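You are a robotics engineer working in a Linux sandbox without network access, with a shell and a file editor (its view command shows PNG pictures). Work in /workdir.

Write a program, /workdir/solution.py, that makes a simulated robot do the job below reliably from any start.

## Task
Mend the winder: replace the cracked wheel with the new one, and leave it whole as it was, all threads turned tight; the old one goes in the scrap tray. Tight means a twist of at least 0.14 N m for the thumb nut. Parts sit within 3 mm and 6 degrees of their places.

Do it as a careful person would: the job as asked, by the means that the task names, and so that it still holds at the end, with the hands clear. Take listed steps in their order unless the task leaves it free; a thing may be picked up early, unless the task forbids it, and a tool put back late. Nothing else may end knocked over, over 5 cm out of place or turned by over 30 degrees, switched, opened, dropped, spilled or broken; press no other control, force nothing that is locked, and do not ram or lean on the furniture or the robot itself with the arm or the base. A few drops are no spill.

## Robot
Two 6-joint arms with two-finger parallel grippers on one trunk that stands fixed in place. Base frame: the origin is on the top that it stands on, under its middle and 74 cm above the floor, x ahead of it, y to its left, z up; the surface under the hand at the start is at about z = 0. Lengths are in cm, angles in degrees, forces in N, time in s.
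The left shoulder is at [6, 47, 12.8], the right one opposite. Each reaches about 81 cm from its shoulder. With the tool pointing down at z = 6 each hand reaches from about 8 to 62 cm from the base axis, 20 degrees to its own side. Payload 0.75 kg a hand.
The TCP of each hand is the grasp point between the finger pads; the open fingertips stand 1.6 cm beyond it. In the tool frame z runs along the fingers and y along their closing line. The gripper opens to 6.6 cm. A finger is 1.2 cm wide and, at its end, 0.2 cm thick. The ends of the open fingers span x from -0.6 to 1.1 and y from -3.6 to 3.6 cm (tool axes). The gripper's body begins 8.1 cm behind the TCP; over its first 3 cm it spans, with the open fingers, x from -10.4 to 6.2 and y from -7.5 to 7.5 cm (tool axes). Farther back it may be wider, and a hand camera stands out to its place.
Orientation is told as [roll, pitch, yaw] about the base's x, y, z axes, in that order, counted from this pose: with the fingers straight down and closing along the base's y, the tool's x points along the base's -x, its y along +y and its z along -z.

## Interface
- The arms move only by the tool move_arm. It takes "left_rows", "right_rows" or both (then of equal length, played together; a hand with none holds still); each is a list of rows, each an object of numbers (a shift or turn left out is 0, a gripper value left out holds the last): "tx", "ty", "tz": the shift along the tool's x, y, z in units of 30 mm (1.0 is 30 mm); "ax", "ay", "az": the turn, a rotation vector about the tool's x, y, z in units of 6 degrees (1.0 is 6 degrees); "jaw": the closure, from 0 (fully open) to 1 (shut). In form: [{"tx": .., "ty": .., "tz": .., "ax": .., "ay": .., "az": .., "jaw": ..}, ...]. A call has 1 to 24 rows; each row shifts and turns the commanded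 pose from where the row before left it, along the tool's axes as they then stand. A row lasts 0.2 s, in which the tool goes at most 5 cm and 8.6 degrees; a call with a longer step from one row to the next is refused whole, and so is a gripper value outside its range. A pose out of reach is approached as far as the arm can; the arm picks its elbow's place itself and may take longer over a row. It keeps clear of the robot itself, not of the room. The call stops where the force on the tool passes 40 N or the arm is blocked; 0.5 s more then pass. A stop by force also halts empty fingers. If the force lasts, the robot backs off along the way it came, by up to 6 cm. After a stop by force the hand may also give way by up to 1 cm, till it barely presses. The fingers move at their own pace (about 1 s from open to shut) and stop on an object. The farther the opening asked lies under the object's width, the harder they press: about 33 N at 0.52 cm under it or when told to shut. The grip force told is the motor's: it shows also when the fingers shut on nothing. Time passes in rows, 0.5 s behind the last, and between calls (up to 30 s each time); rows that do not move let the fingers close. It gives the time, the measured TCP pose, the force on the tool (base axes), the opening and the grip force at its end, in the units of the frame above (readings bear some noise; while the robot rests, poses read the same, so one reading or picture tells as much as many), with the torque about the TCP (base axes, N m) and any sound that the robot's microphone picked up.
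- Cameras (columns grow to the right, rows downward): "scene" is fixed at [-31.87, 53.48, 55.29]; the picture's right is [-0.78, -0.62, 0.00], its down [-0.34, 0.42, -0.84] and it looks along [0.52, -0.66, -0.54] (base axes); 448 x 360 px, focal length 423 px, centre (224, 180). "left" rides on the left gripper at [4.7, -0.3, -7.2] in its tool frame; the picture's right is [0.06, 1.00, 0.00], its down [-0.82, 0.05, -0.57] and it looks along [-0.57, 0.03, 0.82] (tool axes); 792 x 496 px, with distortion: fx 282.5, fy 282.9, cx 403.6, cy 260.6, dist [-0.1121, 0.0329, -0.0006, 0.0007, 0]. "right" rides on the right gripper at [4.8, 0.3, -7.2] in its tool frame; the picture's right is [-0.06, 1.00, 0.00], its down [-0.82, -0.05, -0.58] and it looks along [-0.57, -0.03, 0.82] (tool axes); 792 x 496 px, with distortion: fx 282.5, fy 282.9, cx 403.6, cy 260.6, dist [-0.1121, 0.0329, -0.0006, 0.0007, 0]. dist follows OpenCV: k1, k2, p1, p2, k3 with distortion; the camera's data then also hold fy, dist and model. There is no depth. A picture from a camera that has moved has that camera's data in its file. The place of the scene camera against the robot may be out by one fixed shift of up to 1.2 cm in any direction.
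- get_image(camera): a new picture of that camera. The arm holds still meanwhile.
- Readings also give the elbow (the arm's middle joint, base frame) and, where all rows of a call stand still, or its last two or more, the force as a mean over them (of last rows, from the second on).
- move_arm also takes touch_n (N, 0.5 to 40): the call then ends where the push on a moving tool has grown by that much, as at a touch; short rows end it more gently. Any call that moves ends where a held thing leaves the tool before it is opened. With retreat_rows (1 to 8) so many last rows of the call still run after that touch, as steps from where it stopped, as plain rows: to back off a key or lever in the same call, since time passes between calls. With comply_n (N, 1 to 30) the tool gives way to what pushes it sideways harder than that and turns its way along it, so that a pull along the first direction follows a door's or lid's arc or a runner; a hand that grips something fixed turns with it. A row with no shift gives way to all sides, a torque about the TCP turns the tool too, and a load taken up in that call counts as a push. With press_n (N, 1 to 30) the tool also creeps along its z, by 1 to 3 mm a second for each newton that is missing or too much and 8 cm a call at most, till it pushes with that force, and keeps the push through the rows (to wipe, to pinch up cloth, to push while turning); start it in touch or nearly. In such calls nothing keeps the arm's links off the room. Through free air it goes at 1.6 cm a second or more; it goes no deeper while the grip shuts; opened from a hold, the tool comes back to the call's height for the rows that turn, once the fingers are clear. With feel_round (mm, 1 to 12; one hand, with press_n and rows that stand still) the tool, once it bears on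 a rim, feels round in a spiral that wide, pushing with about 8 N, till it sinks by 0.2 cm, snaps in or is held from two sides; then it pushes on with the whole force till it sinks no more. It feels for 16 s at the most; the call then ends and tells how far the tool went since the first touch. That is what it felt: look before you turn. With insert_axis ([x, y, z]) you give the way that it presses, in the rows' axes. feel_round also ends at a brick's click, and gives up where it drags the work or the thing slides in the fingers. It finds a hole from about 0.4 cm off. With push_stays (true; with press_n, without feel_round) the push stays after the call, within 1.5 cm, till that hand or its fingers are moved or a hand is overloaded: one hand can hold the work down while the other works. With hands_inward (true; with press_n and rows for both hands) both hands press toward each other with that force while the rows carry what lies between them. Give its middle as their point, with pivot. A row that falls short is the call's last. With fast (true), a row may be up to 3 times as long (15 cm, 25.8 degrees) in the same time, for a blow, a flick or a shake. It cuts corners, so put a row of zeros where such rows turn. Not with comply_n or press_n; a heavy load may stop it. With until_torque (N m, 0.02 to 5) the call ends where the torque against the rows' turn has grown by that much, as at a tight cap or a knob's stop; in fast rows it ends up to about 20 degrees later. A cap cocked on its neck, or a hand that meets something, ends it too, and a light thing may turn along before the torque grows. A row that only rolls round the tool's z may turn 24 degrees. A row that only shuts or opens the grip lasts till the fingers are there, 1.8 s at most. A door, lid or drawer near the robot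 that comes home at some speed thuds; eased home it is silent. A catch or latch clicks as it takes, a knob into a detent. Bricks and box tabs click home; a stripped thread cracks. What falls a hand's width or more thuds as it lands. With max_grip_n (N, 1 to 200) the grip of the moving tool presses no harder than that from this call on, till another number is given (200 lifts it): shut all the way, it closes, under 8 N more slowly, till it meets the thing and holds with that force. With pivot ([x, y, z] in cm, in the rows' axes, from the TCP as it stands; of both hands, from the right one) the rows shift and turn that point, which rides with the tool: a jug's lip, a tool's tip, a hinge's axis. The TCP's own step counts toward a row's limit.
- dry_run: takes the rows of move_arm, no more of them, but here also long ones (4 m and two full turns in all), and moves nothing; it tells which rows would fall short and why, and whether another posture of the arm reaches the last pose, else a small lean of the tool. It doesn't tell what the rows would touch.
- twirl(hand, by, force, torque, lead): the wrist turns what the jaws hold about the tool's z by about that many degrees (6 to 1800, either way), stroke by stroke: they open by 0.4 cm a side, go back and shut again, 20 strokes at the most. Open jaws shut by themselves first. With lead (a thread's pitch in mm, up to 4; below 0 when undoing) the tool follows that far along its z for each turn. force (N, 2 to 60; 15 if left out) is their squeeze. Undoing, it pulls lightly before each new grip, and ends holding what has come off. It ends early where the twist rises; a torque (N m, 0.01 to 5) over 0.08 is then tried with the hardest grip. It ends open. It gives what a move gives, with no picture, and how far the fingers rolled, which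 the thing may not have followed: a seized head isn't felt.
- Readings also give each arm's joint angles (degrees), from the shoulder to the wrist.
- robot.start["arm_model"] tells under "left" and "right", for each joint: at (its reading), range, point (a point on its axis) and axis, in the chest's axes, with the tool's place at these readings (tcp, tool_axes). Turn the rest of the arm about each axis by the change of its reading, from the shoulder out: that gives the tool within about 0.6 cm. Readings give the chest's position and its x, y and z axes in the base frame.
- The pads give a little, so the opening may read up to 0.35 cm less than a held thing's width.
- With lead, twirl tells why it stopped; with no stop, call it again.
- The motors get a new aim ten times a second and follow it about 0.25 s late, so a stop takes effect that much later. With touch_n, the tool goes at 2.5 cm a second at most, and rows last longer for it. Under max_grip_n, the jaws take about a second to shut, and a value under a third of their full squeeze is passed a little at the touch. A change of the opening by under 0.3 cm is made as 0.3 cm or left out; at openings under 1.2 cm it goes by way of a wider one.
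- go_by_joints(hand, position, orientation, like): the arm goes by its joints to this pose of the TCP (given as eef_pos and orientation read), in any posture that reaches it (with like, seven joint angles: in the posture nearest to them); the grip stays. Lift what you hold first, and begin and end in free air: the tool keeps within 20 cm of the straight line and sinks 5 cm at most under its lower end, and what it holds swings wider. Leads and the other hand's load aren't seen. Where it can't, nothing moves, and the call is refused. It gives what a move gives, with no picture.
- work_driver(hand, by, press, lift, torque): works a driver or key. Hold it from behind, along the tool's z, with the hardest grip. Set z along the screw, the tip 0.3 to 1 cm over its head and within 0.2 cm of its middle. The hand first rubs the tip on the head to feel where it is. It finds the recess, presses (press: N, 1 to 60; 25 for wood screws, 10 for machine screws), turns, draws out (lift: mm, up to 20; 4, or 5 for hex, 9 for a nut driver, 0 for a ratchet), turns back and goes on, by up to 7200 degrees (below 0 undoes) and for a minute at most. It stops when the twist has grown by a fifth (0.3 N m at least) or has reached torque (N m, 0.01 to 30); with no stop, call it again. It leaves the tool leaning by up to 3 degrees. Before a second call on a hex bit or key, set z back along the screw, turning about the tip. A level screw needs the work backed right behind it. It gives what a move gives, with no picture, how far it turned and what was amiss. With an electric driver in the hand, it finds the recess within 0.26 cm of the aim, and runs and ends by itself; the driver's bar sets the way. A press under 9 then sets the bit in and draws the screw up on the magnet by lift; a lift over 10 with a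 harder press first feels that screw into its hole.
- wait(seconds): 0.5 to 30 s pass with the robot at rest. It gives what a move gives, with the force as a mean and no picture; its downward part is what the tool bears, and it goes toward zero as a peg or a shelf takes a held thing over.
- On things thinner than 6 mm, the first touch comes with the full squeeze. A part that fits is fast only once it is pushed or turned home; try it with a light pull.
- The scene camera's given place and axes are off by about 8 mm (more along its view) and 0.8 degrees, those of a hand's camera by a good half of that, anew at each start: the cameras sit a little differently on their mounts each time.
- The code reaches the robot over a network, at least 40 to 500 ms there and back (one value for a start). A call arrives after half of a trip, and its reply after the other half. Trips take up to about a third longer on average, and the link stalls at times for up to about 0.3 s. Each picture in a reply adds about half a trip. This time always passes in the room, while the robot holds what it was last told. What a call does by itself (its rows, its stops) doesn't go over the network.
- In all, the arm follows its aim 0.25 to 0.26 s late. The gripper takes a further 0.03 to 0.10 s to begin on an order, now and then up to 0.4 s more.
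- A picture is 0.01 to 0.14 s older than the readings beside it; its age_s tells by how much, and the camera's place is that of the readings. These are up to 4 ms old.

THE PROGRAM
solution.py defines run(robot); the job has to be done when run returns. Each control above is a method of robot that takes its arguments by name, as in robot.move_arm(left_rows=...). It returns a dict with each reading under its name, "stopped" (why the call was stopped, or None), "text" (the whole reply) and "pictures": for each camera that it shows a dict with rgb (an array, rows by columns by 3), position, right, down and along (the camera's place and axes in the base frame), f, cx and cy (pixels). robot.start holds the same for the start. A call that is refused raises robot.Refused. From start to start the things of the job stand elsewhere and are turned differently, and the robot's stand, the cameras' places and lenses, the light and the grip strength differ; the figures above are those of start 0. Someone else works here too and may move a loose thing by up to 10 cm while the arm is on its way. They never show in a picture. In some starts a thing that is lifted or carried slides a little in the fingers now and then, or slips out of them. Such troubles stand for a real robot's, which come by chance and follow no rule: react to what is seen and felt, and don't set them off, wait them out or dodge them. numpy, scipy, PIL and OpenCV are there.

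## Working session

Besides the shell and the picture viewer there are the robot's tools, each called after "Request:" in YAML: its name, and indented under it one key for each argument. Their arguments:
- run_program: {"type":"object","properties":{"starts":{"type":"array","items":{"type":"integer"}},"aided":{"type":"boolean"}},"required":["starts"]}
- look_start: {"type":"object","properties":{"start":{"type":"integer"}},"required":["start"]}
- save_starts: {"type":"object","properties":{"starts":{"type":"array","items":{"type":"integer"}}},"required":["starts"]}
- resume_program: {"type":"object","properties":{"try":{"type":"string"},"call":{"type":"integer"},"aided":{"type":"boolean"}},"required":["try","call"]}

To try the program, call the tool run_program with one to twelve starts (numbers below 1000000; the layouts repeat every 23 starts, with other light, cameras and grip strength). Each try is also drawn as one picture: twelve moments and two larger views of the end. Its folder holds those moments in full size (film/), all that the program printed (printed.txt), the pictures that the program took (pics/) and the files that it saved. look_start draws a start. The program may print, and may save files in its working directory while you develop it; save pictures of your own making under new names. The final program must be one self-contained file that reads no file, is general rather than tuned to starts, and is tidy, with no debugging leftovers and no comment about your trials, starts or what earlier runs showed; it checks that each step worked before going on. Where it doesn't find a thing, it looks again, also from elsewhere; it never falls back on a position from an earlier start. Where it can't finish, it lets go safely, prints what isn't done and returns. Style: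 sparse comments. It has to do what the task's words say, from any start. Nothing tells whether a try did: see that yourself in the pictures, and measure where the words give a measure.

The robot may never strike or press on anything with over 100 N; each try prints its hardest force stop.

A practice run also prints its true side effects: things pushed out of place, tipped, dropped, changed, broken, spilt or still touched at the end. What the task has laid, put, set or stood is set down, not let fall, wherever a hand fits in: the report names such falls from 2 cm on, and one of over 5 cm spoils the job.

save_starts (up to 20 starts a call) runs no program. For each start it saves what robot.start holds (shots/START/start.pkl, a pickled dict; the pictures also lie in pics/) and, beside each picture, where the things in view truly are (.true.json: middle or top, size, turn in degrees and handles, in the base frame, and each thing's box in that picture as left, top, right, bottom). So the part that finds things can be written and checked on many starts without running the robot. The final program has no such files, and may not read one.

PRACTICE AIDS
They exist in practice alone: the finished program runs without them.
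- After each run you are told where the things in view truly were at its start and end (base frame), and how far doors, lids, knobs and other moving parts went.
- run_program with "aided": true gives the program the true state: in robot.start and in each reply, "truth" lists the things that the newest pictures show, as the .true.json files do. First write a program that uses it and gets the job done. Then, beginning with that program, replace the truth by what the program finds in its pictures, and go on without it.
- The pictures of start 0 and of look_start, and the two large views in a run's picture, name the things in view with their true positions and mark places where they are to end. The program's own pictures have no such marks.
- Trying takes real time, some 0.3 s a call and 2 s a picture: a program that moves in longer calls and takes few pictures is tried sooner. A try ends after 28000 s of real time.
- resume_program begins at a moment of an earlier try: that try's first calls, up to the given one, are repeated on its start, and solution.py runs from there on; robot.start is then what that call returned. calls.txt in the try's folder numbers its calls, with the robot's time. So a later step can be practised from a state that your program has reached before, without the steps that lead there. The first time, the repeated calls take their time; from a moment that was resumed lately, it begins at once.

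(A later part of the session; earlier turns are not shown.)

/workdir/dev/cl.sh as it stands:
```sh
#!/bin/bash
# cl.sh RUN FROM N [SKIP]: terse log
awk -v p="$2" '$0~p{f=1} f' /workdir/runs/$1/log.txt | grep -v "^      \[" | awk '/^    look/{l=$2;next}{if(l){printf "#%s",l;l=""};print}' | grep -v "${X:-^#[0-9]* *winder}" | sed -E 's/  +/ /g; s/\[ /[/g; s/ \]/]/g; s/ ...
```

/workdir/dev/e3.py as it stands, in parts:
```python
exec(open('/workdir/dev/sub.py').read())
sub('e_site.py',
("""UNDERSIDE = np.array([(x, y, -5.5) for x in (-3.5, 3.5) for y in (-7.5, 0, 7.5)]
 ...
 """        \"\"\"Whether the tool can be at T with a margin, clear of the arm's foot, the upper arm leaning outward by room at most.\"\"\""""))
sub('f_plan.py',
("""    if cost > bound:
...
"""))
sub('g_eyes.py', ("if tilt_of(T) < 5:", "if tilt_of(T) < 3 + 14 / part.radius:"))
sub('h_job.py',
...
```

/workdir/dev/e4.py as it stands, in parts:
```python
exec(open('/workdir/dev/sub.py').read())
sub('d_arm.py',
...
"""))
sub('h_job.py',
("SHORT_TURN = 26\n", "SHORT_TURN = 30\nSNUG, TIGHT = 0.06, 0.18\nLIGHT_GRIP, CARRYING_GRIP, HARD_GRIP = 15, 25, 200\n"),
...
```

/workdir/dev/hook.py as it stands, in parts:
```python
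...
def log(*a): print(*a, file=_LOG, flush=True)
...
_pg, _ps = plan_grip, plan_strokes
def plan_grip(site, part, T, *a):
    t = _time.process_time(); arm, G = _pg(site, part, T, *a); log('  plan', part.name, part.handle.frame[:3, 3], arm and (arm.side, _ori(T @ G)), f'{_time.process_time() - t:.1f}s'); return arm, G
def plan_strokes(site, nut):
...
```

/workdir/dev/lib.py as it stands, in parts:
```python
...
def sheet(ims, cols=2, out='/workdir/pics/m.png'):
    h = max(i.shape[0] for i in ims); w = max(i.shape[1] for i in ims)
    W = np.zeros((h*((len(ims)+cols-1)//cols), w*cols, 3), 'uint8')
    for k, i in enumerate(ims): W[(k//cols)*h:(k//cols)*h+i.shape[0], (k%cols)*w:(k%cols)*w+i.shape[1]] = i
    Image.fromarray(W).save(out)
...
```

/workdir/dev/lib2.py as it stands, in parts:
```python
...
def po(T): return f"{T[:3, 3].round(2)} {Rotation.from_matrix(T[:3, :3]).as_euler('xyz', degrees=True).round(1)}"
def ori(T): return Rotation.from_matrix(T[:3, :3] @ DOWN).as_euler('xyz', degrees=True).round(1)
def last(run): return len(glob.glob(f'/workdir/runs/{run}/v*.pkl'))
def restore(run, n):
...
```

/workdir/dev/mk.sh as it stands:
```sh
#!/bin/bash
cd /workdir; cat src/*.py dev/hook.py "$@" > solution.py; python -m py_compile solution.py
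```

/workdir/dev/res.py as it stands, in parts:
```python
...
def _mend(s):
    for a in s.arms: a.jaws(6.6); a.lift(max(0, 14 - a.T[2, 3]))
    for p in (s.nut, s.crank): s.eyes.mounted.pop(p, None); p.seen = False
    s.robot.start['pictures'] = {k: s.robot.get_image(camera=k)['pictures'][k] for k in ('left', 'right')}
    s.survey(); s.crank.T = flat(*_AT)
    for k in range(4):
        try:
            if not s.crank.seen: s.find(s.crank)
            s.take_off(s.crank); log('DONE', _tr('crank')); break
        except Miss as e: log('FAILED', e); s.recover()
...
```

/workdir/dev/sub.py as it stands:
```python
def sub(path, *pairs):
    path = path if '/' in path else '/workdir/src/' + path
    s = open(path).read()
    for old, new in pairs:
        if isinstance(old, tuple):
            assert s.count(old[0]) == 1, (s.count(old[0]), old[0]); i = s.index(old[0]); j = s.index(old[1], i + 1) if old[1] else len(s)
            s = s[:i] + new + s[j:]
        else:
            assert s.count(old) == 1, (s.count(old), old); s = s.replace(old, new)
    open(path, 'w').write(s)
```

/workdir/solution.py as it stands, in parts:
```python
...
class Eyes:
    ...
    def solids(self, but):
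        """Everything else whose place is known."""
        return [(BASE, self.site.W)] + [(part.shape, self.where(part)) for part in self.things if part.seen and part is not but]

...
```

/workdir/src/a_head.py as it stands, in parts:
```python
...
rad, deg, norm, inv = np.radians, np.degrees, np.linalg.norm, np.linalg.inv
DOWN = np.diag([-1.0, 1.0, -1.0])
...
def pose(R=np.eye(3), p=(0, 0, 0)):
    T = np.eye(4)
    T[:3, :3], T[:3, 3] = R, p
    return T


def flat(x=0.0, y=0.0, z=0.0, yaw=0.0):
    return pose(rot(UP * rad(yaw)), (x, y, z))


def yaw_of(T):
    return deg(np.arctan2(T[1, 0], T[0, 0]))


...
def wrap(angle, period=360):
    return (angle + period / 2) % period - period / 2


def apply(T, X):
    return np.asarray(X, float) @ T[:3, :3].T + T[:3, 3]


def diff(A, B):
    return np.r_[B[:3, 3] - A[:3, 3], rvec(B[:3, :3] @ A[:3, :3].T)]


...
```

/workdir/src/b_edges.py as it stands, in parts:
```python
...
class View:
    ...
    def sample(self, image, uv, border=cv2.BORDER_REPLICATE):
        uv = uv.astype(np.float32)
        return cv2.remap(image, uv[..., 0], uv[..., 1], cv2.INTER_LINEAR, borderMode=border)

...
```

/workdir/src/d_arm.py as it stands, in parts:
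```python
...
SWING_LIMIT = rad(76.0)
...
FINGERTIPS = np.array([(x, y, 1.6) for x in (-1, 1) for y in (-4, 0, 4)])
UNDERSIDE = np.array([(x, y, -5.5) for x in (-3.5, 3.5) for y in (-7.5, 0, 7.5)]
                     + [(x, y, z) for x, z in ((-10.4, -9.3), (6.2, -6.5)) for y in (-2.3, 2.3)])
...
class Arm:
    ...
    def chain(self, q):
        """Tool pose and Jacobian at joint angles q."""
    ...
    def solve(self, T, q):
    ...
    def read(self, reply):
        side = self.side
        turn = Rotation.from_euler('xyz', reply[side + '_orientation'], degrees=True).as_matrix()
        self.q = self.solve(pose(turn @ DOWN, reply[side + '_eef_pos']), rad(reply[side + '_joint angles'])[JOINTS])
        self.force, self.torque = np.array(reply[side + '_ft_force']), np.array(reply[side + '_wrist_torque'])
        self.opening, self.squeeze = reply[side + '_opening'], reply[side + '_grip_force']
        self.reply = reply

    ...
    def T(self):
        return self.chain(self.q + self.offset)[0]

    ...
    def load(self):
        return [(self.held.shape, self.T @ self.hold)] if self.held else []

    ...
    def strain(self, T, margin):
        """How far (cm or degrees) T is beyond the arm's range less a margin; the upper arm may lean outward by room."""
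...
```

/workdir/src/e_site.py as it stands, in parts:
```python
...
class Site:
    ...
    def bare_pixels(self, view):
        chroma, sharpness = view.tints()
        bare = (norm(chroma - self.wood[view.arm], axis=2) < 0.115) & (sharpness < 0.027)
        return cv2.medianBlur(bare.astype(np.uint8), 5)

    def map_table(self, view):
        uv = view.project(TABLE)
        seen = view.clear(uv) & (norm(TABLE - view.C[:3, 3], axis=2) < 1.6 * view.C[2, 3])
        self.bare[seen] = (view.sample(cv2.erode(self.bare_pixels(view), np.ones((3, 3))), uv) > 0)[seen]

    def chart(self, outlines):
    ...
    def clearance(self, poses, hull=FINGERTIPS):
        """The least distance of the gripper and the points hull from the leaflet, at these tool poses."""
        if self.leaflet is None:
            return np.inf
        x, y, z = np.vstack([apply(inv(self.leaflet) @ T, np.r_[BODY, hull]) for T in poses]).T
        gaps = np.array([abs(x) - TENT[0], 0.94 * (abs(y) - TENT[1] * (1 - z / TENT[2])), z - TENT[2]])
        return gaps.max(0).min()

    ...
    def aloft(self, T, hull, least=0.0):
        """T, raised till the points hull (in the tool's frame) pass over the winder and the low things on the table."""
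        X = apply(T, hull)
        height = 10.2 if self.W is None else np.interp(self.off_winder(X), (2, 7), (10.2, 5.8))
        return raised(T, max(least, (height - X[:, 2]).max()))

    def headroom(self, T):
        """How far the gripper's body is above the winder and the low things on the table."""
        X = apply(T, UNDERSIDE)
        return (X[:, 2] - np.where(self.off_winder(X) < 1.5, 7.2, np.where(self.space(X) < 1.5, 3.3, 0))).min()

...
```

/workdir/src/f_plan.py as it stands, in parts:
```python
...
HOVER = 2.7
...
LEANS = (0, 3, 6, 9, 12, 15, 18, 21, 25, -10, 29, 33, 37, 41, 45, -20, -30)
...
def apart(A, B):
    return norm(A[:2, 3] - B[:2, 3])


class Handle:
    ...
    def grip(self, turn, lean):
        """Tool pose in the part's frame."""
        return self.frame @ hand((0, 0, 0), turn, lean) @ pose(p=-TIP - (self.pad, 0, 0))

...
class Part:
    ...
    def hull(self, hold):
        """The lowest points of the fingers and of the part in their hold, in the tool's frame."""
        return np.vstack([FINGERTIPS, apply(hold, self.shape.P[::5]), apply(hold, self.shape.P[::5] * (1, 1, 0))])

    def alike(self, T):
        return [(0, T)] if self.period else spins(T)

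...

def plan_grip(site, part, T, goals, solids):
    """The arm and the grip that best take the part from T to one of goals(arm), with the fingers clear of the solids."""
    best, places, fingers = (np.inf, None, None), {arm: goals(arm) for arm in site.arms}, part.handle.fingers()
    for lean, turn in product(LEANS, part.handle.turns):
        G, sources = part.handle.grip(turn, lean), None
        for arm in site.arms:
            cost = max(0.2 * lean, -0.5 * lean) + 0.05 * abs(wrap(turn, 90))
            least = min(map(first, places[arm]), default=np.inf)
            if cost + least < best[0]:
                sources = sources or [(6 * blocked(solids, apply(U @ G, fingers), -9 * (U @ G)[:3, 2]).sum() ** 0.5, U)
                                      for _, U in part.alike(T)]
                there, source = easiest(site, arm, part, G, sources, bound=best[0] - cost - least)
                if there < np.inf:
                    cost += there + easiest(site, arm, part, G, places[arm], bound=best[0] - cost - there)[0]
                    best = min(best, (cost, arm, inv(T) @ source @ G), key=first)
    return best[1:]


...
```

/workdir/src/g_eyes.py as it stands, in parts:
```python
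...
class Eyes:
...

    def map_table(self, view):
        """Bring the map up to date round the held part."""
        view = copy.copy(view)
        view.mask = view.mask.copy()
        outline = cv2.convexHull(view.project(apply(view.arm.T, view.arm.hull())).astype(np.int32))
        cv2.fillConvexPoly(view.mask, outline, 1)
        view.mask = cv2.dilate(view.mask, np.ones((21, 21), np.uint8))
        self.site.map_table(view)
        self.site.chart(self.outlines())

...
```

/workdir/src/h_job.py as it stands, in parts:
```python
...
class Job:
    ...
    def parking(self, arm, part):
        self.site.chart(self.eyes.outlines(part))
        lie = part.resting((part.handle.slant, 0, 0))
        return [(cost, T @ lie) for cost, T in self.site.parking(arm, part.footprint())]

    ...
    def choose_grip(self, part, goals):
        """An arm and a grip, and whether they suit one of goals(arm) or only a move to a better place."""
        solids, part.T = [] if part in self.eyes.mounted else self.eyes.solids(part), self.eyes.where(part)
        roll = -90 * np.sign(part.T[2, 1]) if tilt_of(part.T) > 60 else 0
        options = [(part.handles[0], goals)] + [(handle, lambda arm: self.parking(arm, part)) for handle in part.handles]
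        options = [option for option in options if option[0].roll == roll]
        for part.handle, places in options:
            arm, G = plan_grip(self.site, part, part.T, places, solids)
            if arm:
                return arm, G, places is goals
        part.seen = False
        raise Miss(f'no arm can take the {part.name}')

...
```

Request:
run_program:
  starts: [168,169,170,171,172,173,174,175]
  aided: true

```text
start 168: the program ran to its end; ended at 681 s after 436 calls; force stops 0; side effects: none; picture: runs/045_start168/film.png
truly, at the start (base frame, cm): bobbin winder middle [17.1, -8.1, 3.8], turned -72.0 degrees; new wheel middle [14.5, -34.2, 2.4], turned 77.0 degrees; bearing bridge middle [16.2, -5.3, 4.1], turned -72.0 degrees; crank middle [16.1, -4.8, 7.2], turned -72.0 degrees; thumb nut middle [16.2, -5.3, 7.0], turned -72.0 degrees; cracked wheel middle [16.2, -5.3, 3.5], turned -72.0 degrees; scrap tray top [21.1, 16.1, 0.4], turned -106.0 degrees; winder leaflet middle [43.9, -4.0, 13.3], turned -100.0 degrees; scrap tray middle [21.1, 16.1, 1.3], turned -106.0 degrees; spare wheel board middle [21.5, -28.8, 1.0], turned -95.0 degrees
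truly, at the end (base frame, cm): bobbin winder middle [17.1, -8.1, 3.8], turned -72.0 degrees; new wheel middle [16.2, -5.3, 3.5], turned 44.0 degrees; bearing bridge middle [16.2, -5.2, 4.1], turned 108.0 degrees; crank middle [16.0, -4.7, 7.2], turned -71.0 degrees; thumb nut middle [16.2, -5.3, 7.8], turned -111.0 degrees; cracked wheel middle [21.1, 16.5, 2.1], turned -124.0 degrees; scrap tray top [21.1, 16.1, 0.4], turned -106.0 degrees; spare wheel board middle [21.5, -28.8, 1.0], turned -95.0 degrees; scrap tray middle [21.1, 16.1, 1.3], turned -106.0 degrees; winder leaflet middle [43.9, -4.0, 13.3], turned -100.0 degrees; folded teal t-shirt middle [30.6, 72.6, 3.0], turned -89.0 degrees; folded teal t-shirt middle [31.2, 73.2, 1.0], turned -91.0 degrees
Trying again: the crank slipped out
Trying again: the bearing bridge slipped out
Trying again: no arm can take the bearing bridge
Trying again: the bearing bridge slipped out
Trying again: the cracked wheel slipped out
Trying again: the crank slipped out
The winder is mended and the cracked wheel is in the scrap tray.

start 169: the program ran to its end; ended at 346 s after 155 calls; force stops 0; side effects: none; picture: runs/045_start169/film.png
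truly, at the start (base frame, cm): bobbin winder middle [19.2, -1.9, 3.8], turned -92.0 degrees; new wheel middle [16.8, -27.9, 2.5], turned 120.0 degrees; bearing bridge middle [19.3, 1.1, 4.1], turned -92.0 degrees; crank middle [19.3, 1.6, 7.2], turned -92.0 degrees; thumb nut middle [19.3, 1.1, 7.0], turned -92.0 degrees; cracked wheel middle [19.3, 1.1, 3.5], turned -92.0 degrees; winder leaflet middle [40.8, 2.6, 13.3], turned -93.0 degrees; spare wheel board middle [17.1, -21.8, 1.0], turned -65.0 degrees; scrap tray middle [8.6, 21.7, 1.3], turned -95.0 degrees
truly, at the end (base frame, cm): bobbin winder middle [19.2, -1.9, 3.8], turned -92.0 degrees; new wheel middle [16.8, -27.9, 2.5], turned 120.0 degrees; bearing bridge middle [19.3, 1.1, 4.1], turned -92.0 degrees; crank middle [29.6, 8.6, 1.9], turned -94.0 degrees; thumb nut middle [23.6, 32.1, 0.8], turned -65.0 degrees; cracked wheel middle [19.3, 1.1, 3.5], turned -92.0 degrees; winder leaflet middle [40.8, 2.6, 13.3], turned -93.0 degrees; spare wheel board middle [17.1, -21.8, 1.0], turned -65.0 degrees; scrap tray middle [8.6, 21.7, 1.3], turned -95.0 degrees
Trying again: the crank slipped out
Trying again: no arm can take the crank
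Trying again: no arm can take the crank
Trying again: no arm can take the crank
Trying again: no arm can take the crank
Trying again: no arm can take the crank
Trying again: no arm can take the crank
Trying again: no arm can take the crank
Trying again: no arm can take the crank
Stopped, since the crank could not be brought to its place. Not done: the new wheel is not in its place; the crank is not in its place; the thumb nut is not tight; the cracked wheel is not in the scrap tray

start 170: the program ran to its end; ended at 989 s after 465 calls; force stops 0; side effects: none; picture: runs/045_start170/film.png
truly, at the start (base frame, cm): bobbin winder middle [15.2, -2.6, 3.8], turned 105.0 degrees; new wheel middle [0.2, 26.0, 2.4], turned -1.0 degrees; bearing bridge middle [16.0, -5.5, 4.1], turned 105.0 degrees; crank middle [16.1, -6.0, 7.2], turned 105.0 degrees; thumb nut middle [16.0, -5.5, 7.0], turned 105.0 degrees; cracked wheel middle [16.0, -5.5, 3.5], turned 105.0 degrees; spare wheel board middle [6.0, 20.8, 1.0], turned 84.0 degrees; scrap tray middle [6.1, -24.5, 1.3], turned 71.0 degrees
truly, at the end (base frame, cm): bobbin winder middle [15.2, -2.6, 3.8], turned 105.0 degrees; new wheel middle [0.2, 26.0, 2.4], turned -1.0 degrees; bearing bridge middle [22.6, 19.7, 0.5], turned -1.0 degrees; crank middle [24.4, -22.0, 1.9], turned -92.0 degrees; thumb nut middle [25.5, -36.0, 0.8], turned 118.0 degrees; spare wheel board middle [6.0, 20.8, 1.0], turned 84.0 degrees; scrap tray middle [5.1, -25.1, 1.3], turned 69.0 degrees; winder leaflet middle [-19.4, -3.2, 13.3], turned 94.0 degrees
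Trying again: the thumb nut slipped out
Trying again: the thumb nut slipped out
Trying again: there is no room for the thumb nut
Trying again: the crank slipped out
Trying again: the crank slipped out
Trying again: the bearing bridge slipped out
Trying again: the bearing bridge slipped out
Trying again: the bearing bridge slipped out
Trying again: the cracked wheel slipped out
Trying again: the cracked wheel slipped out
Trying again: the cracked wheel found no clear place to lie on
While clearing up: the cracked wheel cannot be placed as it is held
While clearing up: the cracked wheel cannot be placed as it is held
Trying again: no arm can take the new wheel
Trying again: no arm can take the new wheel
Trying again: no arm can take the new wheel
Trying again: no arm can take the new wheel
Trying again: no arm can take the new wheel
Trying again: no arm can take the new wheel
Trying again: no arm can take the new wheel
Trying again: no arm can take the new wheel
Trying again: no arm can take the new wheel
Stopped, since the new wheel could not be brought to its place. Not done: the new wheel is not in its place; the bearing bridge is not in its place; the crank is not in its place; the thumb nut is not tight

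start 171: the program ran to its end; ended at 756 s after 500 calls; force stops 0; side effects: none; picture: runs/045_start171/film.png
truly, at the start (base frame, cm): bobbin winder middle [14.3, -0.4, 3.8], turned -80.0 degrees; new wheel middle [13.3, -28.0, 2.4], turned -59.0 degrees; bearing bridge middle [13.8, 2.5, 4.1], turned -80.0 degrees; crank middle [13.7, 3.0, 7.2], turned -80.0 degrees; thumb nut middle [13.8, 2.5, 7.0], turned -80.0 degrees; cracked wheel middle [13.8, 2.5, 3.5], turned -80.0 degrees; scrap tray top [21.7, 20.5, 0.4], turned -93.0 degrees; scrap tray middle [21.7, 20.5, 1.3], turned -93.0 degrees; winder leaflet middle [46.0, 0.3, 13.3], turned -84.0 degrees; spare wheel board middle [20.2, -30.9, 1.0], turned -81.0 degrees
truly, at the end (base frame, cm): bobbin winder middle [14.2, -0.1, 3.8], turned -80.0 degrees; new wheel middle [13.7, 2.8, 3.5], turned -98.0 degrees; bearing bridge middle [13.7, 2.9, 4.1], turned -80.0 degrees; crank middle [13.6, 3.4, 7.2], turned -80.0 degrees; thumb nut middle [13.7, 2.9, 7.8], turned -72.0 degrees; cracked wheel middle [21.7, 20.7, 2.1], turned -56.0 degrees; scrap tray top [21.7, 20.5, 0.4], turned -93.0 degrees; spare wheel board middle [20.2, -30.9, 1.0], turned -81.0 degrees; scrap tray middle [21.7, 20.5, 1.3], turned -93.0 degrees; winder leaflet middle [46.0, 0.3, 13.3], turned -84.0 degrees; folded teal t-shirt middle [30.6, 72.6, 3.0], turned -89.0 degrees; folded teal t-shirt middle [31.2, 73.2, 1.0], turned -91.0 degrees
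Trying again: the crank slipped out
Trying again: the bearing bridge slipped out
Trying again: the cracked wheel slipped out
Trying again: the cracked wheel slipped out
Trying again: the new wheel slipped out
Trying again: the new wheel slipped out
Trying again: the thumb nut slipped out
The winder is mended and the cracked wheel is in the scrap tray.

start 172: the program ran to its end; ended at 626 s after 369 calls; force stops 0; side effects: none; picture: runs/045_start172/film.png
truly, at the start (base frame, cm): bobbin winder middle [15.3, 0.5, 3.8], turned -86.0 degrees; new wheel middle [12.8, -21.0, 2.2], turned -130.0 degrees; bearing bridge middle [15.1, 3.5, 4.1], turned -86.0 degrees; crank middle [15.0, 4.0, 7.2], turned -86.0 degrees; thumb nut middle [15.1, 3.5, 7.0], turned -86.0 degrees; cracked wheel middle [15.1, 3.5, 3.5], turned -86.0 degrees; scrap tray top [16.4, 24.6, 0.4], turned -69.0 degrees; winder leaflet middle [40.0, -5.6, 13.3], turned -96.0 degrees; scrap tray middle [16.4, 24.6, 1.3], turned -69.0 degrees; spare wheel board middle [18.5, -27.4, 1.0], turned -121.0 degrees
truly, at the end (base frame, cm): bobbin winder middle [15.2, 0.6, 3.8], turned -86.0 degrees; new wheel middle [15.0, 3.6, 3.5], turned -166.0 degrees; bearing bridge middle [15.0, 3.6, 4.1], turned -86.0 degrees; crank middle [15.0, 4.2, 7.2], turned -86.0 degrees; thumb nut middle [15.0, 3.6, 7.8], turned -118.0 degrees; cracked wheel middle [16.5, 24.5, 2.1], turned -91.0 degrees; scrap tray top [16.4, 24.6, 0.4], turned -69.0 degrees; spare wheel board middle [18.5, -27.4, 1.0], turned -121.0 degrees; scrap tray middle [16.4, 24.6, 1.3], turned -69.0 degrees; winder leaflet middle [40.0, -5.6, 13.3], turned -96.0 degrees
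Trying again: the cracked wheel slipped out
Trying again: the new wheel is not seen in the hand
While clearing up: the new wheel slipped out
Trying again: the thumb nut slipped out
The winder is mended and the cracked wheel is in the scrap tray.

start 173: the program ran to its end; ended at 649 s after 338 calls; force stops 0; side effects: none; picture: runs/045_start173/film.png
truly, at the start (base frame, cm): bobbin winder middle [23.7, -3.9, 3.8], turned -105.0 degrees; new wheel middle [21.2, -25.5, 2.5], turned 72.0 degrees; bearing bridge middle [24.4, -1.0, 4.1], turned -105.0 degrees; crank middle [24.6, -0.5, 7.2], turned -105.0 degrees; thumb nut middle [24.4, -1.0, 7.0], turned -105.0 degrees; cracked wheel middle [24.4, -1.0, 3.5], turned -105.0 degrees; scrap tray top [13.9, 17.1, 0.4], turned -69.0 degrees; winder leaflet middle [46.1, 0.0, 13.3], turned -92.0 degrees; scrap tray middle [13.9, 17.1, 1.3], turned -69.0 degrees; spare wheel board middle [23.0, -30.5, 1.0], turned -105.0 degrees
truly, at the end (base frame, cm): bobbin winder middle [23.5, -4.0, 3.8], turned -104.0 degrees; new wheel middle [24.3, -1.1, 3.5], turned 75.0 degrees; bearing bridge middle [24.3, -1.2, 4.1], turned -104.0 degrees; crank middle [24.4, -0.6, 7.2], turned -105.0 degrees; thumb nut middle [24.3, -1.1, 7.8], turned -76.0 degrees; cracked wheel middle [14.3, 17.1, 2.1], turned -107.0 degrees; scrap tray top [13.9, 17.1, 0.4], turned -69.0 degrees; spare wheel board middle [23.0, -30.5, 1.0], turned -105.0 degrees; scrap tray middle [13.9, 17.1, 1.3], turned -69.0 degrees; winder leaflet middle [46.1, 0.0, 13.3], turned -92.0 degrees; folded teal t-shirt middle [30.6, 72.6, 3.0], turned -89.0 degrees; folded teal t-shirt middle [31.2, 73.1, 1.0], turned -91.0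 degrees
Trying again: the crank slipped out
Trying again: the bearing bridge slipped out
Trying again: the bearing bridge is not seen in the hand
While clearing up: the bearing bridge slipped out
The winder is mended and the cracked wheel is in the scrap tray.

start 174: the program ran to its end; ended at 686 s after 437 calls; force stops 0; side effects: none; picture: runs/045_start174/film.png
truly, at the start (base frame, cm): bobbin winder middle [16.2, -3.8, 3.8], turned -64.0 degrees; new wheel middle [10.5, -26.7, 2.5], turned 148.0 degrees; bearing bridge middle [14.9, -1.2, 4.1], turned -64.0 degrees; crank middle [14.6, -0.7, 7.2], turned -64.0 degrees; thumb nut middle [14.9, -1.2, 7.0], turned -64.0 degrees; cracked wheel middle [14.9, -1.2, 3.5], turned -64.0 degrees; scrap tray top [9.7, 27.5, 0.4], turned -70.0 degrees; winder leaflet middle [40.2, 0.2, 13.3], turned -97.0 degrees; spare wheel board middle [15.7, -26.2, 1.0], turned -87.0 degrees; scrap tray middle [9.7, 27.5, 1.3], turned -70.0 degrees
truly, at the end (base frame, cm): bobbin winder middle [16.0, -3.1, 3.8], turned -65.0 degrees; new wheel middle [14.7, -0.5, 3.5], turned 103.0 degrees; bearing bridge middle [15.5, 9.9, 0.5], turned 105.0 degrees; crank middle [34.9, -34.2, 1.9], turned -30.0 degrees; thumb nut middle [17.0, 15.3, 0.8], turned -54.0 degrees; cracked wheel middle [9.6, 27.6, 2.1], turned -82.0 degrees; scrap tray top [9.7, 27.5, 0.4], turned -70.0 degrees; scrap tray middle [9.7, 27.5, 1.3], turned -70.0 degrees; winder leaflet middle [40.2, 0.2, 13.3], turned -97.0 degrees; spare wheel board middle [15.7, -26.2, 1.0], turned -87.0 degrees
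Trying again: the cracked wheel slipped out
Trying again: the cracked wheel slipped out
Trying again: the bearing bridge slipped out
Trying again: the bearing bridge slipped out
Trying again: the fingers met something over the bearing bridge
Trying again: the fingers met something over the bearing bridge
Trying again: the fingers met something over the bearing bridge
Trying again: the fingers met something over the bearing bridge
Trying again: the fingers met something over the bearing bridge
Trying again: the fingers met something over the bearing bridge
Trying again: the fingers met something over the bearing bridge
Stopped, since the bearing bridge could not be brought to its place. Not done: the bearing bridge is not in its place; the crank is not in its place; the thumb nut is not tight

start 175: the program ran to its end; ended at 1226 s after 477 calls; force stops 1, the hardest at 48 N; side effects: winder nut on the floor; picture: runs/045_start175/film.png
truly, at the start (base frame, cm): bobbin winder middle [21.7, 4.4, 3.8], turned -86.0 degrees; new wheel middle [18.6, -16.7, 2.4], turned 118.0 degrees; bearing bridge middle [21.5, 7.4, 4.1], turned -86.0 degrees; crank middle [21.4, 7.9, 7.2], turned -86.0 degrees; thumb nut middle [21.5, 7.4, 7.0], turned -86.0 degrees; cracked wheel middle [21.5, 7.4, 3.5], turned -86.0 degrees; scrap tray top [15.0, 25.0, 0.4], turned -61.0 degrees; winder leaflet middle [45.0, -0.5, 13.3], turned -79.0 degrees; spare wheel board middle [17.1, -23.2, 1.0], turned -109.0 degrees; scrap tray middle [15.0, 25.0, 1.3], turned -61.0 degrees
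truly, at the end (base frame, cm): bobbin winder middle [21.6, 4.5, 3.8], turned -85.0 degrees; new wheel middle [21.4, 7.5, 3.5], turned 32.0 degrees; bearing bridge middle [21.4, 7.6, 4.1], turned -85.0 degrees; crank middle [21.3, 8.0, 7.2], turned -73.0 degrees; thumb nut middle [-171.6, 202.4, -72.6], turned -180.0 degrees; cracked wheel middle [15.3, 25.2, 2.1], turned -89.0 degrees; scrap tray top [15.0, 25.0, 0.4], turned -61.0 degrees; scrap tray middle [15.0, 25.0, 1.3], turned -61.0 degrees; spare wheel board middle [17.1, -23.2, 1.0], turned -109.0 degrees; winder leaflet middle [45.0, -0.5, 13.3], turned -79.0 degrees
Trying again: the thumb nut slipped out
Trying again: the crank slipped out
Trying again: the new wheel slipped out
Trying again: the new wheel slipped out
Trying again: the bearing bridge slipped out
Trying again: the bearing bridge slipped out
Trying again: the crank slipped out
Trying again: the thumb nut slipped out
Trying again: the thumb nut is not where it was
Trying again: the thumb nut is not where it was
Trying again: the thumb nut is not where it was
Trying again: the thumb nut is not where it was
Trying again: the thumb nut is not where it was
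Trying again: the thumb nut is not where it was
Trying again: the thumb nut is not where it was
Trying again: the fingers did not close on the thumb nut
Stopped, since the thumb nut could not be brought to its place. Not done: the thumb nut is not tight
```

```bash
cd /workdir && ls -d runs/*start{9,32,101,124,147} 2>/dev/null; python - <<'E'
import json,glob
for s in (9,):
    for f in sorted(glob.glob(f'/workdir/shots/{s}/**/*.true.json',recursive=True))[:3]:
        d=json.load(open(f)); d = d if isinstance(d,list) else d.get('things',d)
        print(f,[(t['name'],t.get('centre'),t.get('yaw')) for t in d if 'centre' in t and t['name'] in('new wheel','scrap tray','bobbin winder','winder leaflet')])
E
for r in runs/*start{101,124,147}; do echo $r; cat $r/printed.txt | sort | uniq -c | head -5; grep "search  new wheel" $r/log.txt | grep True | head -1 | sed -E 's/( [01]\.[0-9]+\/[0-9]+)+/ /'; grep "plan new wheel" $r/log.txt | head -3; done; grep "plan new wheel\|search  new wheel.*True\|leaflet" runs/045_start170/log.txt | sed -E 's/( [01]\.[0-9]+\/[0-9]+)+/ /' | head -8
```

```text
runs/009_start9
runs/017_start9
runs/018_start32
runs/021_start9
runs/022_start101
runs/029_start124
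runs/031_start147
/workdir/shots/9/pics/000_left.true.json [('bobbin winder', [15.2, -2.6, 3.8], 105.0), ('new wheel', [0.2, 26.0, 2.4], -1.0), ('scrap tray', [6.1, -24.5, 1.3], 71.0)]
/workdir/shots/9/pics/000_right.true.json [('bobbin winder', [15.2, -2.6, 3.8], 105.0), ('new wheel', [0.2, 26.0, 2.4], -1.0), ('scrap tray', [6.1, -24.5, 1.3], 71.0)]
/workdir/shots/9/pics/000_scene.true.json [('bobbin winder', [15.2, -2.6, 3.8], 105.0), ('new wheel', [0.2, 26.0, 2.4], -1.0), ('scrap tray', [6.1, -24.5, 1.3], 71.0)]
runs/022_start101
      1 The winder is mended and the cracked wheel is in the scrap tray.
      1 Trying again: the new wheel cannot be placed as it is held
   search  new wheel  22.0 0.0  True [ 0.88 25.87  0.85] [-0.9 -7.2  0.1] TRUE [ 0.2 26.  -0.1] yaw -1 tilt 10
  plan new wheel None 0.3s
  plan new wheel ('left', array([ 0.4, 33.8, -9.8])) 0.2s
  plan new wheel ('left', array([-0. , 12. , 35.1])) 0.3s
runs/029_start124
      1 The winder is mended and the cracked wheel is in the scrap tray.
   search  new wheel  20.0  True [ 1.07 25.79  0.71] [-0.7 -9.3  0.1] TRUE [ 0.2 26.  -0.1] yaw -1 tilt 10
  plan new wheel None 0.3s
  plan new wheel ('left', array([ 1.1, 31.7, -9.4])) 0.2s
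  plan new wheel ('left', array([ 0. , 12. , -4.9])) 0.5s
runs/031_start147
      1 Not done: the thumb nut could not be brought to its place
      4 Trying again: no arm can take the thumb nut
      3 Trying again: the thumb nut is not where it was
   search  new wheel  22.0 0.0  True [ 0.95 25.79  0.7 ] [-1.3 -8.3  0.1] TRUE [ 0.2 26.  -0.1] yaw -1 tilt 10
  plan new wheel [0.  0.  2.1] None 1.1s
  plan new wheel [0.  0.  2.1] ('left', array([ 0.3, 32.6, -9.8])) 1.1s
  plan new wheel [0.  0.  2.1] ('left', array([ 0. , 12. , -4.8])) 1.1s
  leaflet 0.6 False rooms [9.0, 9.0]
   search  new wheel  20.0  True [ 1.26 25.87  0.94] [-0.7 -9.8  0.1] TRUE [ 0.2 26.  -0.1] yaw -1 tilt 10
  plan new wheel [0.  0.  2.1] None 1.4s
  plan new wheel [0.  0.  2.1] None 0.0s
   search  new wheel  20.0  True [ 1.15 25.76  0.95] [-0.9 -9.8  0.1] TRUE [ 0.2 26.  -0.1] yaw -1 tilt 10
  plan new wheel [0.  0.  2.1] None 1.6s
  plan new wheel [0.  0.  2.1] None 0.0s
   search  new wheel  20.0  True [ 1.27 25.75  0.96] [-0.5 -9.3  0.1] TRUE [ 0.2 26.  -0.1] yaw -1 tilt 10
```

View /workdir/runs/045_start170/film.png

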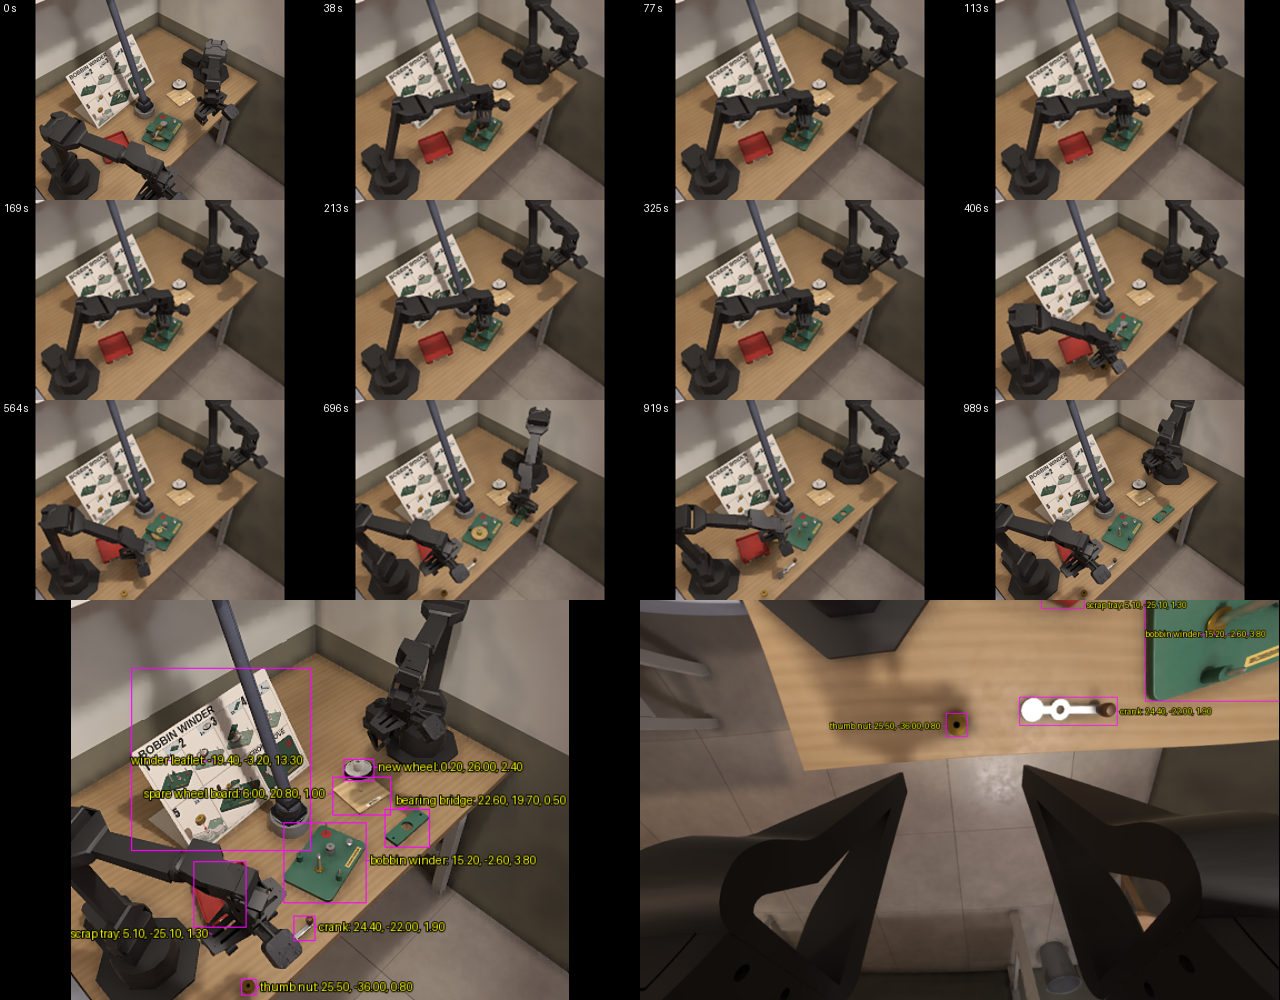

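```bash
cd /workdir && cat > dev/fl4.py <<'E'
exec(open('/workdir/dev/lib2.py').read())
def why(arm,T,margin):
    swing, stretch = arm.swing(T), arm.stretch(T)
    roll = wrap(deg(swing) + arm.sign * yaw_of(T @ pose(DOWN)))
    q = arm.solve(T, np.r_[swing, rad([0, 80, 0, 100, roll])])
    joints = abs(q - arm.offset - arm.limits.mean(1)) - np.diff(arm.limits)[:, 0] / 2
    outward = -30 * np.sin(q[1]) * np.sin(q[0])
    X = apply(arm.chain(q - arm.offset)[0], np.r_[UNDERSIDE, FINGERTIPS]) - arm.points[0]
    from_foot = (norm(X[:, :2], axis=1) + np.maximum(0, X[:, 2] - 0.5)).min()
    v=dict(stretch=abs(stretch-39)-20, swing=deg(swing-arm.offset[0]-SWING_LIMIT)+margin, joint=deg(joints).max()+3, q4=15-deg(q[4]), out=3*(outward-arm.room+.7*margin), foot=3*(11.4+.5*margin-from_foot))
    return ' '.join(f'{k}{x:.1f}' for k,x in v.items() if x>0)
for run in ('045_start170','029_start124'):
  n=last(run) if '170' in run else None
  if n is None:
    import re
    L=open(f'/workdir/runs/{run}/log.txt').read().split('plan new wheel')[0]; n=int(re.findall(r'look (\d+)',L)[-1])+1
  j,v,d = restore(run, n); c=j.new; s=j.site; arm=j.arms[0]
  print(run,po(c.T),deg(arm.offset).round(1),arm.room)
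  for lean in (21,25,29,33,37,41,45):
    for turn in (-20,0,20):
        G=c.handle.grip(turn,lean); T=flat(*c.T[:3,3])@pose(c.T[:3,:3]@flat(yaw=-yaw_of(c.T)-10)[:3,:3])@G; top=s.aloft(T,c.hull(inv(G)),HOVER)
        if turn==0 or lean in(33,37): print(lean,turn,ori(T),f"head {s.headroom(T):.1f} | {why(arm,T,1.5)} | {why(arm,top,1.5)}")
E
python dev/fl4.py
```

```text
045_start170 [ 1.07 25.89  0.94] [-0.9 -9.6  0.1] [ 1.2  0.7 -1.  -3.  -0.9 -0.8] 9.0
21 0 [ 0.8 11.4 -9.8] head 7.2 | swing16.7 | swing16.7 out7.0
25 0 [ 0.9 15.4 -9.8] head 5.6 | swing13.0 | swing13.0 out5.7
29 0 [ 0.9 19.4 -9.7] head 5.2 | swing9.5 | swing9.5 out3.9
33 -20 [  4.4  24.2 -27.9] head 4.1 | swing10.3 | swing10.3
33 0 [ 0.9 23.4 -9.6] head 4.8 | swing6.1 | swing6.1 out1.6
33 20 [-2.7 23.7  8.6] head 4.7 | swing4.3 out1.3 foot0.5 | swing4.3 out13.8
37 -20 [  4.6  28.2 -27.6] head 3.7 | swing7.9 | swing7.9
37 0 [ 0.9 27.4 -9.6] head 4.3 | swing3.0 | swing3.0
37 20 [-2.8 27.6  8.4] head 4.3 | swing0.3 foot0.4 | swing0.3 out11.9
41 0 [ 1.  31.4 -9.5] head 3.5 | swing0.1 | swing0.1
45 0 [ 1.  35.4 -9.4] head 2.4 |  | 
029_start124 [ 1.07 25.79  0.71] [-0.7 -9.3  0.1] [ 1.5  0.4 -0.5 -3.  -1.2 -0.4] 9.0
21 0 [ 1.  11.7 -9.8] head 5.7 | swing16.2 | swing16.2 out6.4
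25 0 [ 1.  15.7 -9.7] head 5.3 | swing12.5 | swing12.5 out5.1
29 0 [ 1.  19.7 -9.6] head 7.2 | swing9.0 | swing9.0 out3.3
33 -20 [  4.4  24.5 -27.9] head 3.9 | swing9.8 | swing9.8
33 0 [ 1.  23.7 -9.6] head 7.2 | swing5.7 | swing5.7 out1.0
33 20 [-2.5 23.9  8.7] head 4.5 | swing3.8 | swing3.8 out13.2
37 -20 [  4.6  28.5 -27.6] head 3.4 | swing7.5 | swing7.5
37 0 [ 1.1 27.7 -9.5] head 7.2 | swing2.5 | swing2.5
37 20 [-2.6 27.9  8.5] head 4.0 |  | out11.2
41 0 [ 1.1 31.7 -9.4] head 6.4 |  | 
45 0 [ 1.2 35.7 -9.3] head 5.4 |  | 
```

```bash
cd /workdir && cat > dev/fl5.py <<'E'
exec(open('/workdir/dev/lib2.py').read())
import re
ims=[]
for run in ('045_start170','029_start124','022_start101'):
  L=open(f'/workdir/runs/{run}/log.txt').read().split('plan new wheel')[0]; n=int(re.findall(r'look (\d+)',L)[-1])+1
  try: j,v,d = restore(run, n)
  except Exception as e: print(run,e); continue
  c=j.new; s=j.site; arm=j.arms[0]; pl=j.parking(arm,c)
  print(run,len(pl),{tuple(T[:2,3]) for _,T in pl},[(p.name,p.T[:2,3].round(0)) for p in (j.nut,j.crank,j.bridge)])
  im=np.dstack([np.clip(s.free*40,0,255),s.bare*120,(s.free>5.4)*255]).astype('uint8')[::-1,::-1][20:]
  ims.append(cv2.resize(im,None,fx=3,fy=3,interpolation=cv2.INTER_NEAREST))
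sheet(ims,1)
E
python dev/fl5.py
```

```text
045_start170 0 set() [('thumb nut', array([ 26., -36.])), ('crank', array([ 24., -22.])), ('bearing bridge', array([23., 19.]))]
029_start124 144 {(np.float64(23.0), np.float64(33.0)), (np.float64(24.5), np.float64(13.5)), (np.float64(21.5), np.float64(28.5)), (np.float64(23.0), np.float64(19.5)), (np.float64(20.0), np.float64(16.5)), (np.float64(21.5), np.float64(24.0))} [('thumb nut', array([ 21., -23.])), ('crank', array([ 26., -18.])), ('bearing bridge', array([ 24., -34.]))]
022_start101 144 {(np.float64(18.5), np.float64(19.5)), (np.float64(18.5), np.float64(28.5)), (np.float64(23.0), np.float64(22.5)), (np.float64(18.5), np.float64(15.0)), (np.float64(23.0), np.float64(15.0)), (np.float64(18.5), np.float64(24.0))} [('thumb nut', array([ 21., -23.])), ('crank', array([ 26., -18.])), ('bearing bridge', array([ 24., -33.]))]
```

View /workdir/pics/m.png

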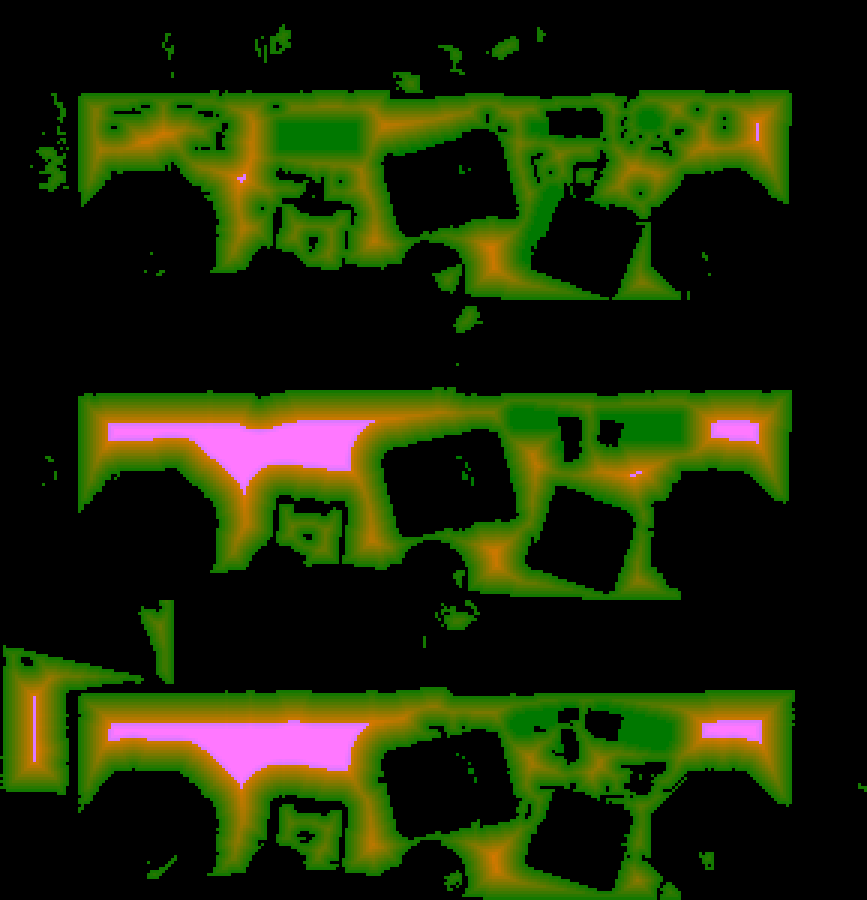

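```bash
cd /workdir && cat > /tmp/e.py <<'E'
exec(open('/workdir/dev/sub.py').read())
sub('e_site.py',
 ("""    def map_table(self, view):
""", """    def map_table(self, view, speck=1):
        \"\"\"Enter the view in the map; new marks narrower than speck cells are taken for grain or shadow.\"\"\"
"""),
 ("""        self.bare[seen] = (view.sample(cv2.erode(self.bare_pixels(view), np.ones((3, 3))), uv) > 0)[seen]
""", """        bare = view.sample(cv2.erode(self.bare_pixels(view), np.ones((3, 3))), uv) > 0
        solid = cv2.morphologyEx(np.uint8(seen & ~bare), cv2.MORPH_OPEN, np.ones((speck, speck))) > 0
        self.bare[seen] = (bare | self.bare & ~solid)[seen]
"""))
sub('g_eyes.py', ("self.site.map_table(view)", "self.site.map_table(view, 5)"))
E
python /tmp/e.py
echo == 174; X=zzz dev/cl.sh 045_start174 'DROP bearing' 400 | grep -E "plan|MISS|lower" | tail -21 | grep -v MISS | head -8; grep "refit  bearing" runs/045_start174/log.txt | tail -1 | cut -c1-150
echo == 175; X=zzz dev/cl.sh 045_start175 'PUT_ON thumb' 400 | grep -E "plan|MISS|search|refit|DROP" | head -16 | cut -c1-130; grep -n "stopped" runs/045_start175/log.txt | grep -v "changed by\|left the tool" | cut -c1-170 | tail -3
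python - <<'E'
exec(open('/workdir/dev/lib2.py').read())
j,v,d = restore('045_start169', last('045_start169')); c=j.crank; s=j.site; c.seen=True; print(po(c.T),po(s.leaflet))
for H in c.handles[:2]:
  res=[]
  for arm in j.arms:
    for lean,turn in product(LEANS,H.turns):
        G=H.grip(turn,lean); T=c.T@G; top=s.aloft(T,c.hull(inv(G)),HOVER)
        if arm.strain(T,.5)+arm.strain(top,.5)==0: res.append((round(min(s.clearance([T,top]),s.headroom(T)+1),1),arm.side,lean,turn))
  print(sorted(res)[-4:])
E
```

```text
== 174
 plan bearing bridge [0. 0. 0.2] ('left', array([0. , 12. , 15.1])) 0.1s
 lower left 2.0 10.0 touched True dz 1.3 
 plan bearing bridge [0. 0. 0.2] ('left', array([0. , 18. , 14.7])) 0.1s
 lower left 1.9 10.0 touched True dz 1.4 
 plan bearing bridge [0. 0. 0.2] ('left', array([0. , -20. , -165.4])) 0.2s
 lower left 2.0 10.0 touched True dz 1.5 
 plan bearing bridge [0. 0. 0.2] ('left', array([0. , 18. , 14.9])) 0.2s
 lower left 1.9 10.0 touched True dz 1.4 
   refit  bearing bridge 0.84/83 True [16.15  9.07  0.02] [  0.    0.  -75.2] TRUE [15.5  9.9  0. ] yaw 105 tilt 180
== 175
 plan thumb nut [0. 0. 0.4] ('left', array([0., 0., -10.])) 0.2s
#92 refit thumb nut 0.75/48 True [32.4 31.4 -0.5] [0. 0. -150.] TRUE [32.6 31.4 0.] yaw -50 tilt 0
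#93 refit thumb nut 0.79/51 True [32.4 31.3 -0.3] [0. 0. -149.9] TRUE [32.6 31.4 0.] yaw -50 tilt 0
 DROP thumb nut
!! MISS in mount : the thumb nut slipped out 0.87/121
 search thumb nut 20.0 ... True [19.9 11.2 1.6] [48.5 -1.8 -137.7] TRUE [20.8 11.6 4.9] yaw 8 tilt 102
 plan thumb nut [0. 0. 0.4] ('left', array([-17.7, -20.3, -27.7])) 1.6s
#97 refit thumb nut 0.25/22 False TRUE [20.8 11.6 4.9] yaw 8 tilt 102
 search thumb nut 12.0 ... False TRUE [20.8 11.6 4.9] yaw 8 tilt 102
!! MISS in close_in : the thumb nut is not where it was ...
 search thumb nut 20.0 ... True [20.9 11.7 3.2] [34.3 15.4 -126.3] TRUE [20.8 11.6 4.9] yaw 8 tilt 102
 plan thumb nut [0. 0. 0.4] ('left', array([-2.4, -12.1, -11.3])) 1.3s
#99 refit thumb nut 0.38/16 False TRUE [20.8 11.6 4.9] yaw 8 tilt 102
 search thumb nut 12.0 ... True [23.7 10.2 2.7] [22.9 -3.1 -134.3] TRUE [20.8 11.6 4.9] yaw 8 tilt 102
 plan thumb nut [0. 0. 0.4] ('left', array([-21.4, -2.9, 15.8])) 1.5s
#100 refit thumb nut 0.36/21 False TRUE [20.8 11.6 4.9] yaw 8 tilt 102
527:      [714] l [30.9  33.02  2.74] [-25.   -0.2  42.2] F [ 3.2 -0.5 -0.9] Mz 0.0 op 5.65 0.0 stopped in row 1 (left hand): the force on the tool passed its limit a
[29.84  7.62  0.2 ] [  0.   0. -95.] [41.65  2.    0.  ] [  0.   0. -93.]
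[(np.float64(-1.4), 'left', 21, -24), (np.float64(-1.4), 'left', 29, -24), (np.float64(-1.2), 'left', -30, 24), (np.float64(-1.2), 'left', 25, -24)]
[(np.float64(1.4), 'left', 18, 260), (np.float64(1.5), 'left', 18, 280), (np.float64(1.6), 'left', 12, 280), (np.float64(1.7), 'left', 15, 280)]
```

```bash
cd /workdir && cat > /tmp/e.py <<'E'
exec(open('/workdir/dev/sub.py').read())
sub('h_job.py',
 ("""        for part.handle, places in options:
            arm, G = plan_grip(self.site, part, part.T, places, solids)
""", """        if solids:
            mishaps = [T for arm in self.arms for T in arm.mishaps]
            options.sort(key=lambda option: sum(apart(T, part.T @ option[0].frame) < 2.5 for T in mishaps) // 2)
        for margin, (part.handle, places) in product((1.5, 0.6), options):
            arm, G = plan_grip(self.site, part, places, solids, margin)
"""))
sub('f_plan.py',
 ('''def plan_grip(site, part, T, goals, solids):
    """The arm and the grip that best take the part from T to one of goals(arm), with the fingers clear of the solids."""
''', '''def plan_grip(site, part, goals, solids, margin):
    """The arm and the grip that best take the part to one of goals(arm), with the fingers clear of the solids."""
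'''),
 ("part.alike(T)]", "part.alike(part.T)]"),
 ("sources, bound=best[0] - cost - least)", "sources, margin, best[0] - cost - least)"),
 ("places[arm], bound=best[0] - cost - there)", "places[arm], margin, best[0] - cost - there)"),
 ("inv(T) @ source @ G)", "inv(part.T) @ source @ G)"))
s=open('/workdir/dev/hook.py').read()
s=s.replace("def plan_grip(site, part, T, *a):","def plan_grip(site, part, *a):\n    T = part.T").replace("_pg(site, part, T, *a)","_pg(site, part, *a)")
open('/workdir/dev/hook.py','w').write(s)
E
python /tmp/e.py; sh dev/mk.sh dev/res.py && echo "_AT = (30, 8)" >> solution.py; sed -i 's/for k in range(4):/for k in range(3):/' solution.py; tail -2 runs/045_start169/calls.txt
```

```text
154 342.4 s get_image
155 346.1 s move_arm
```

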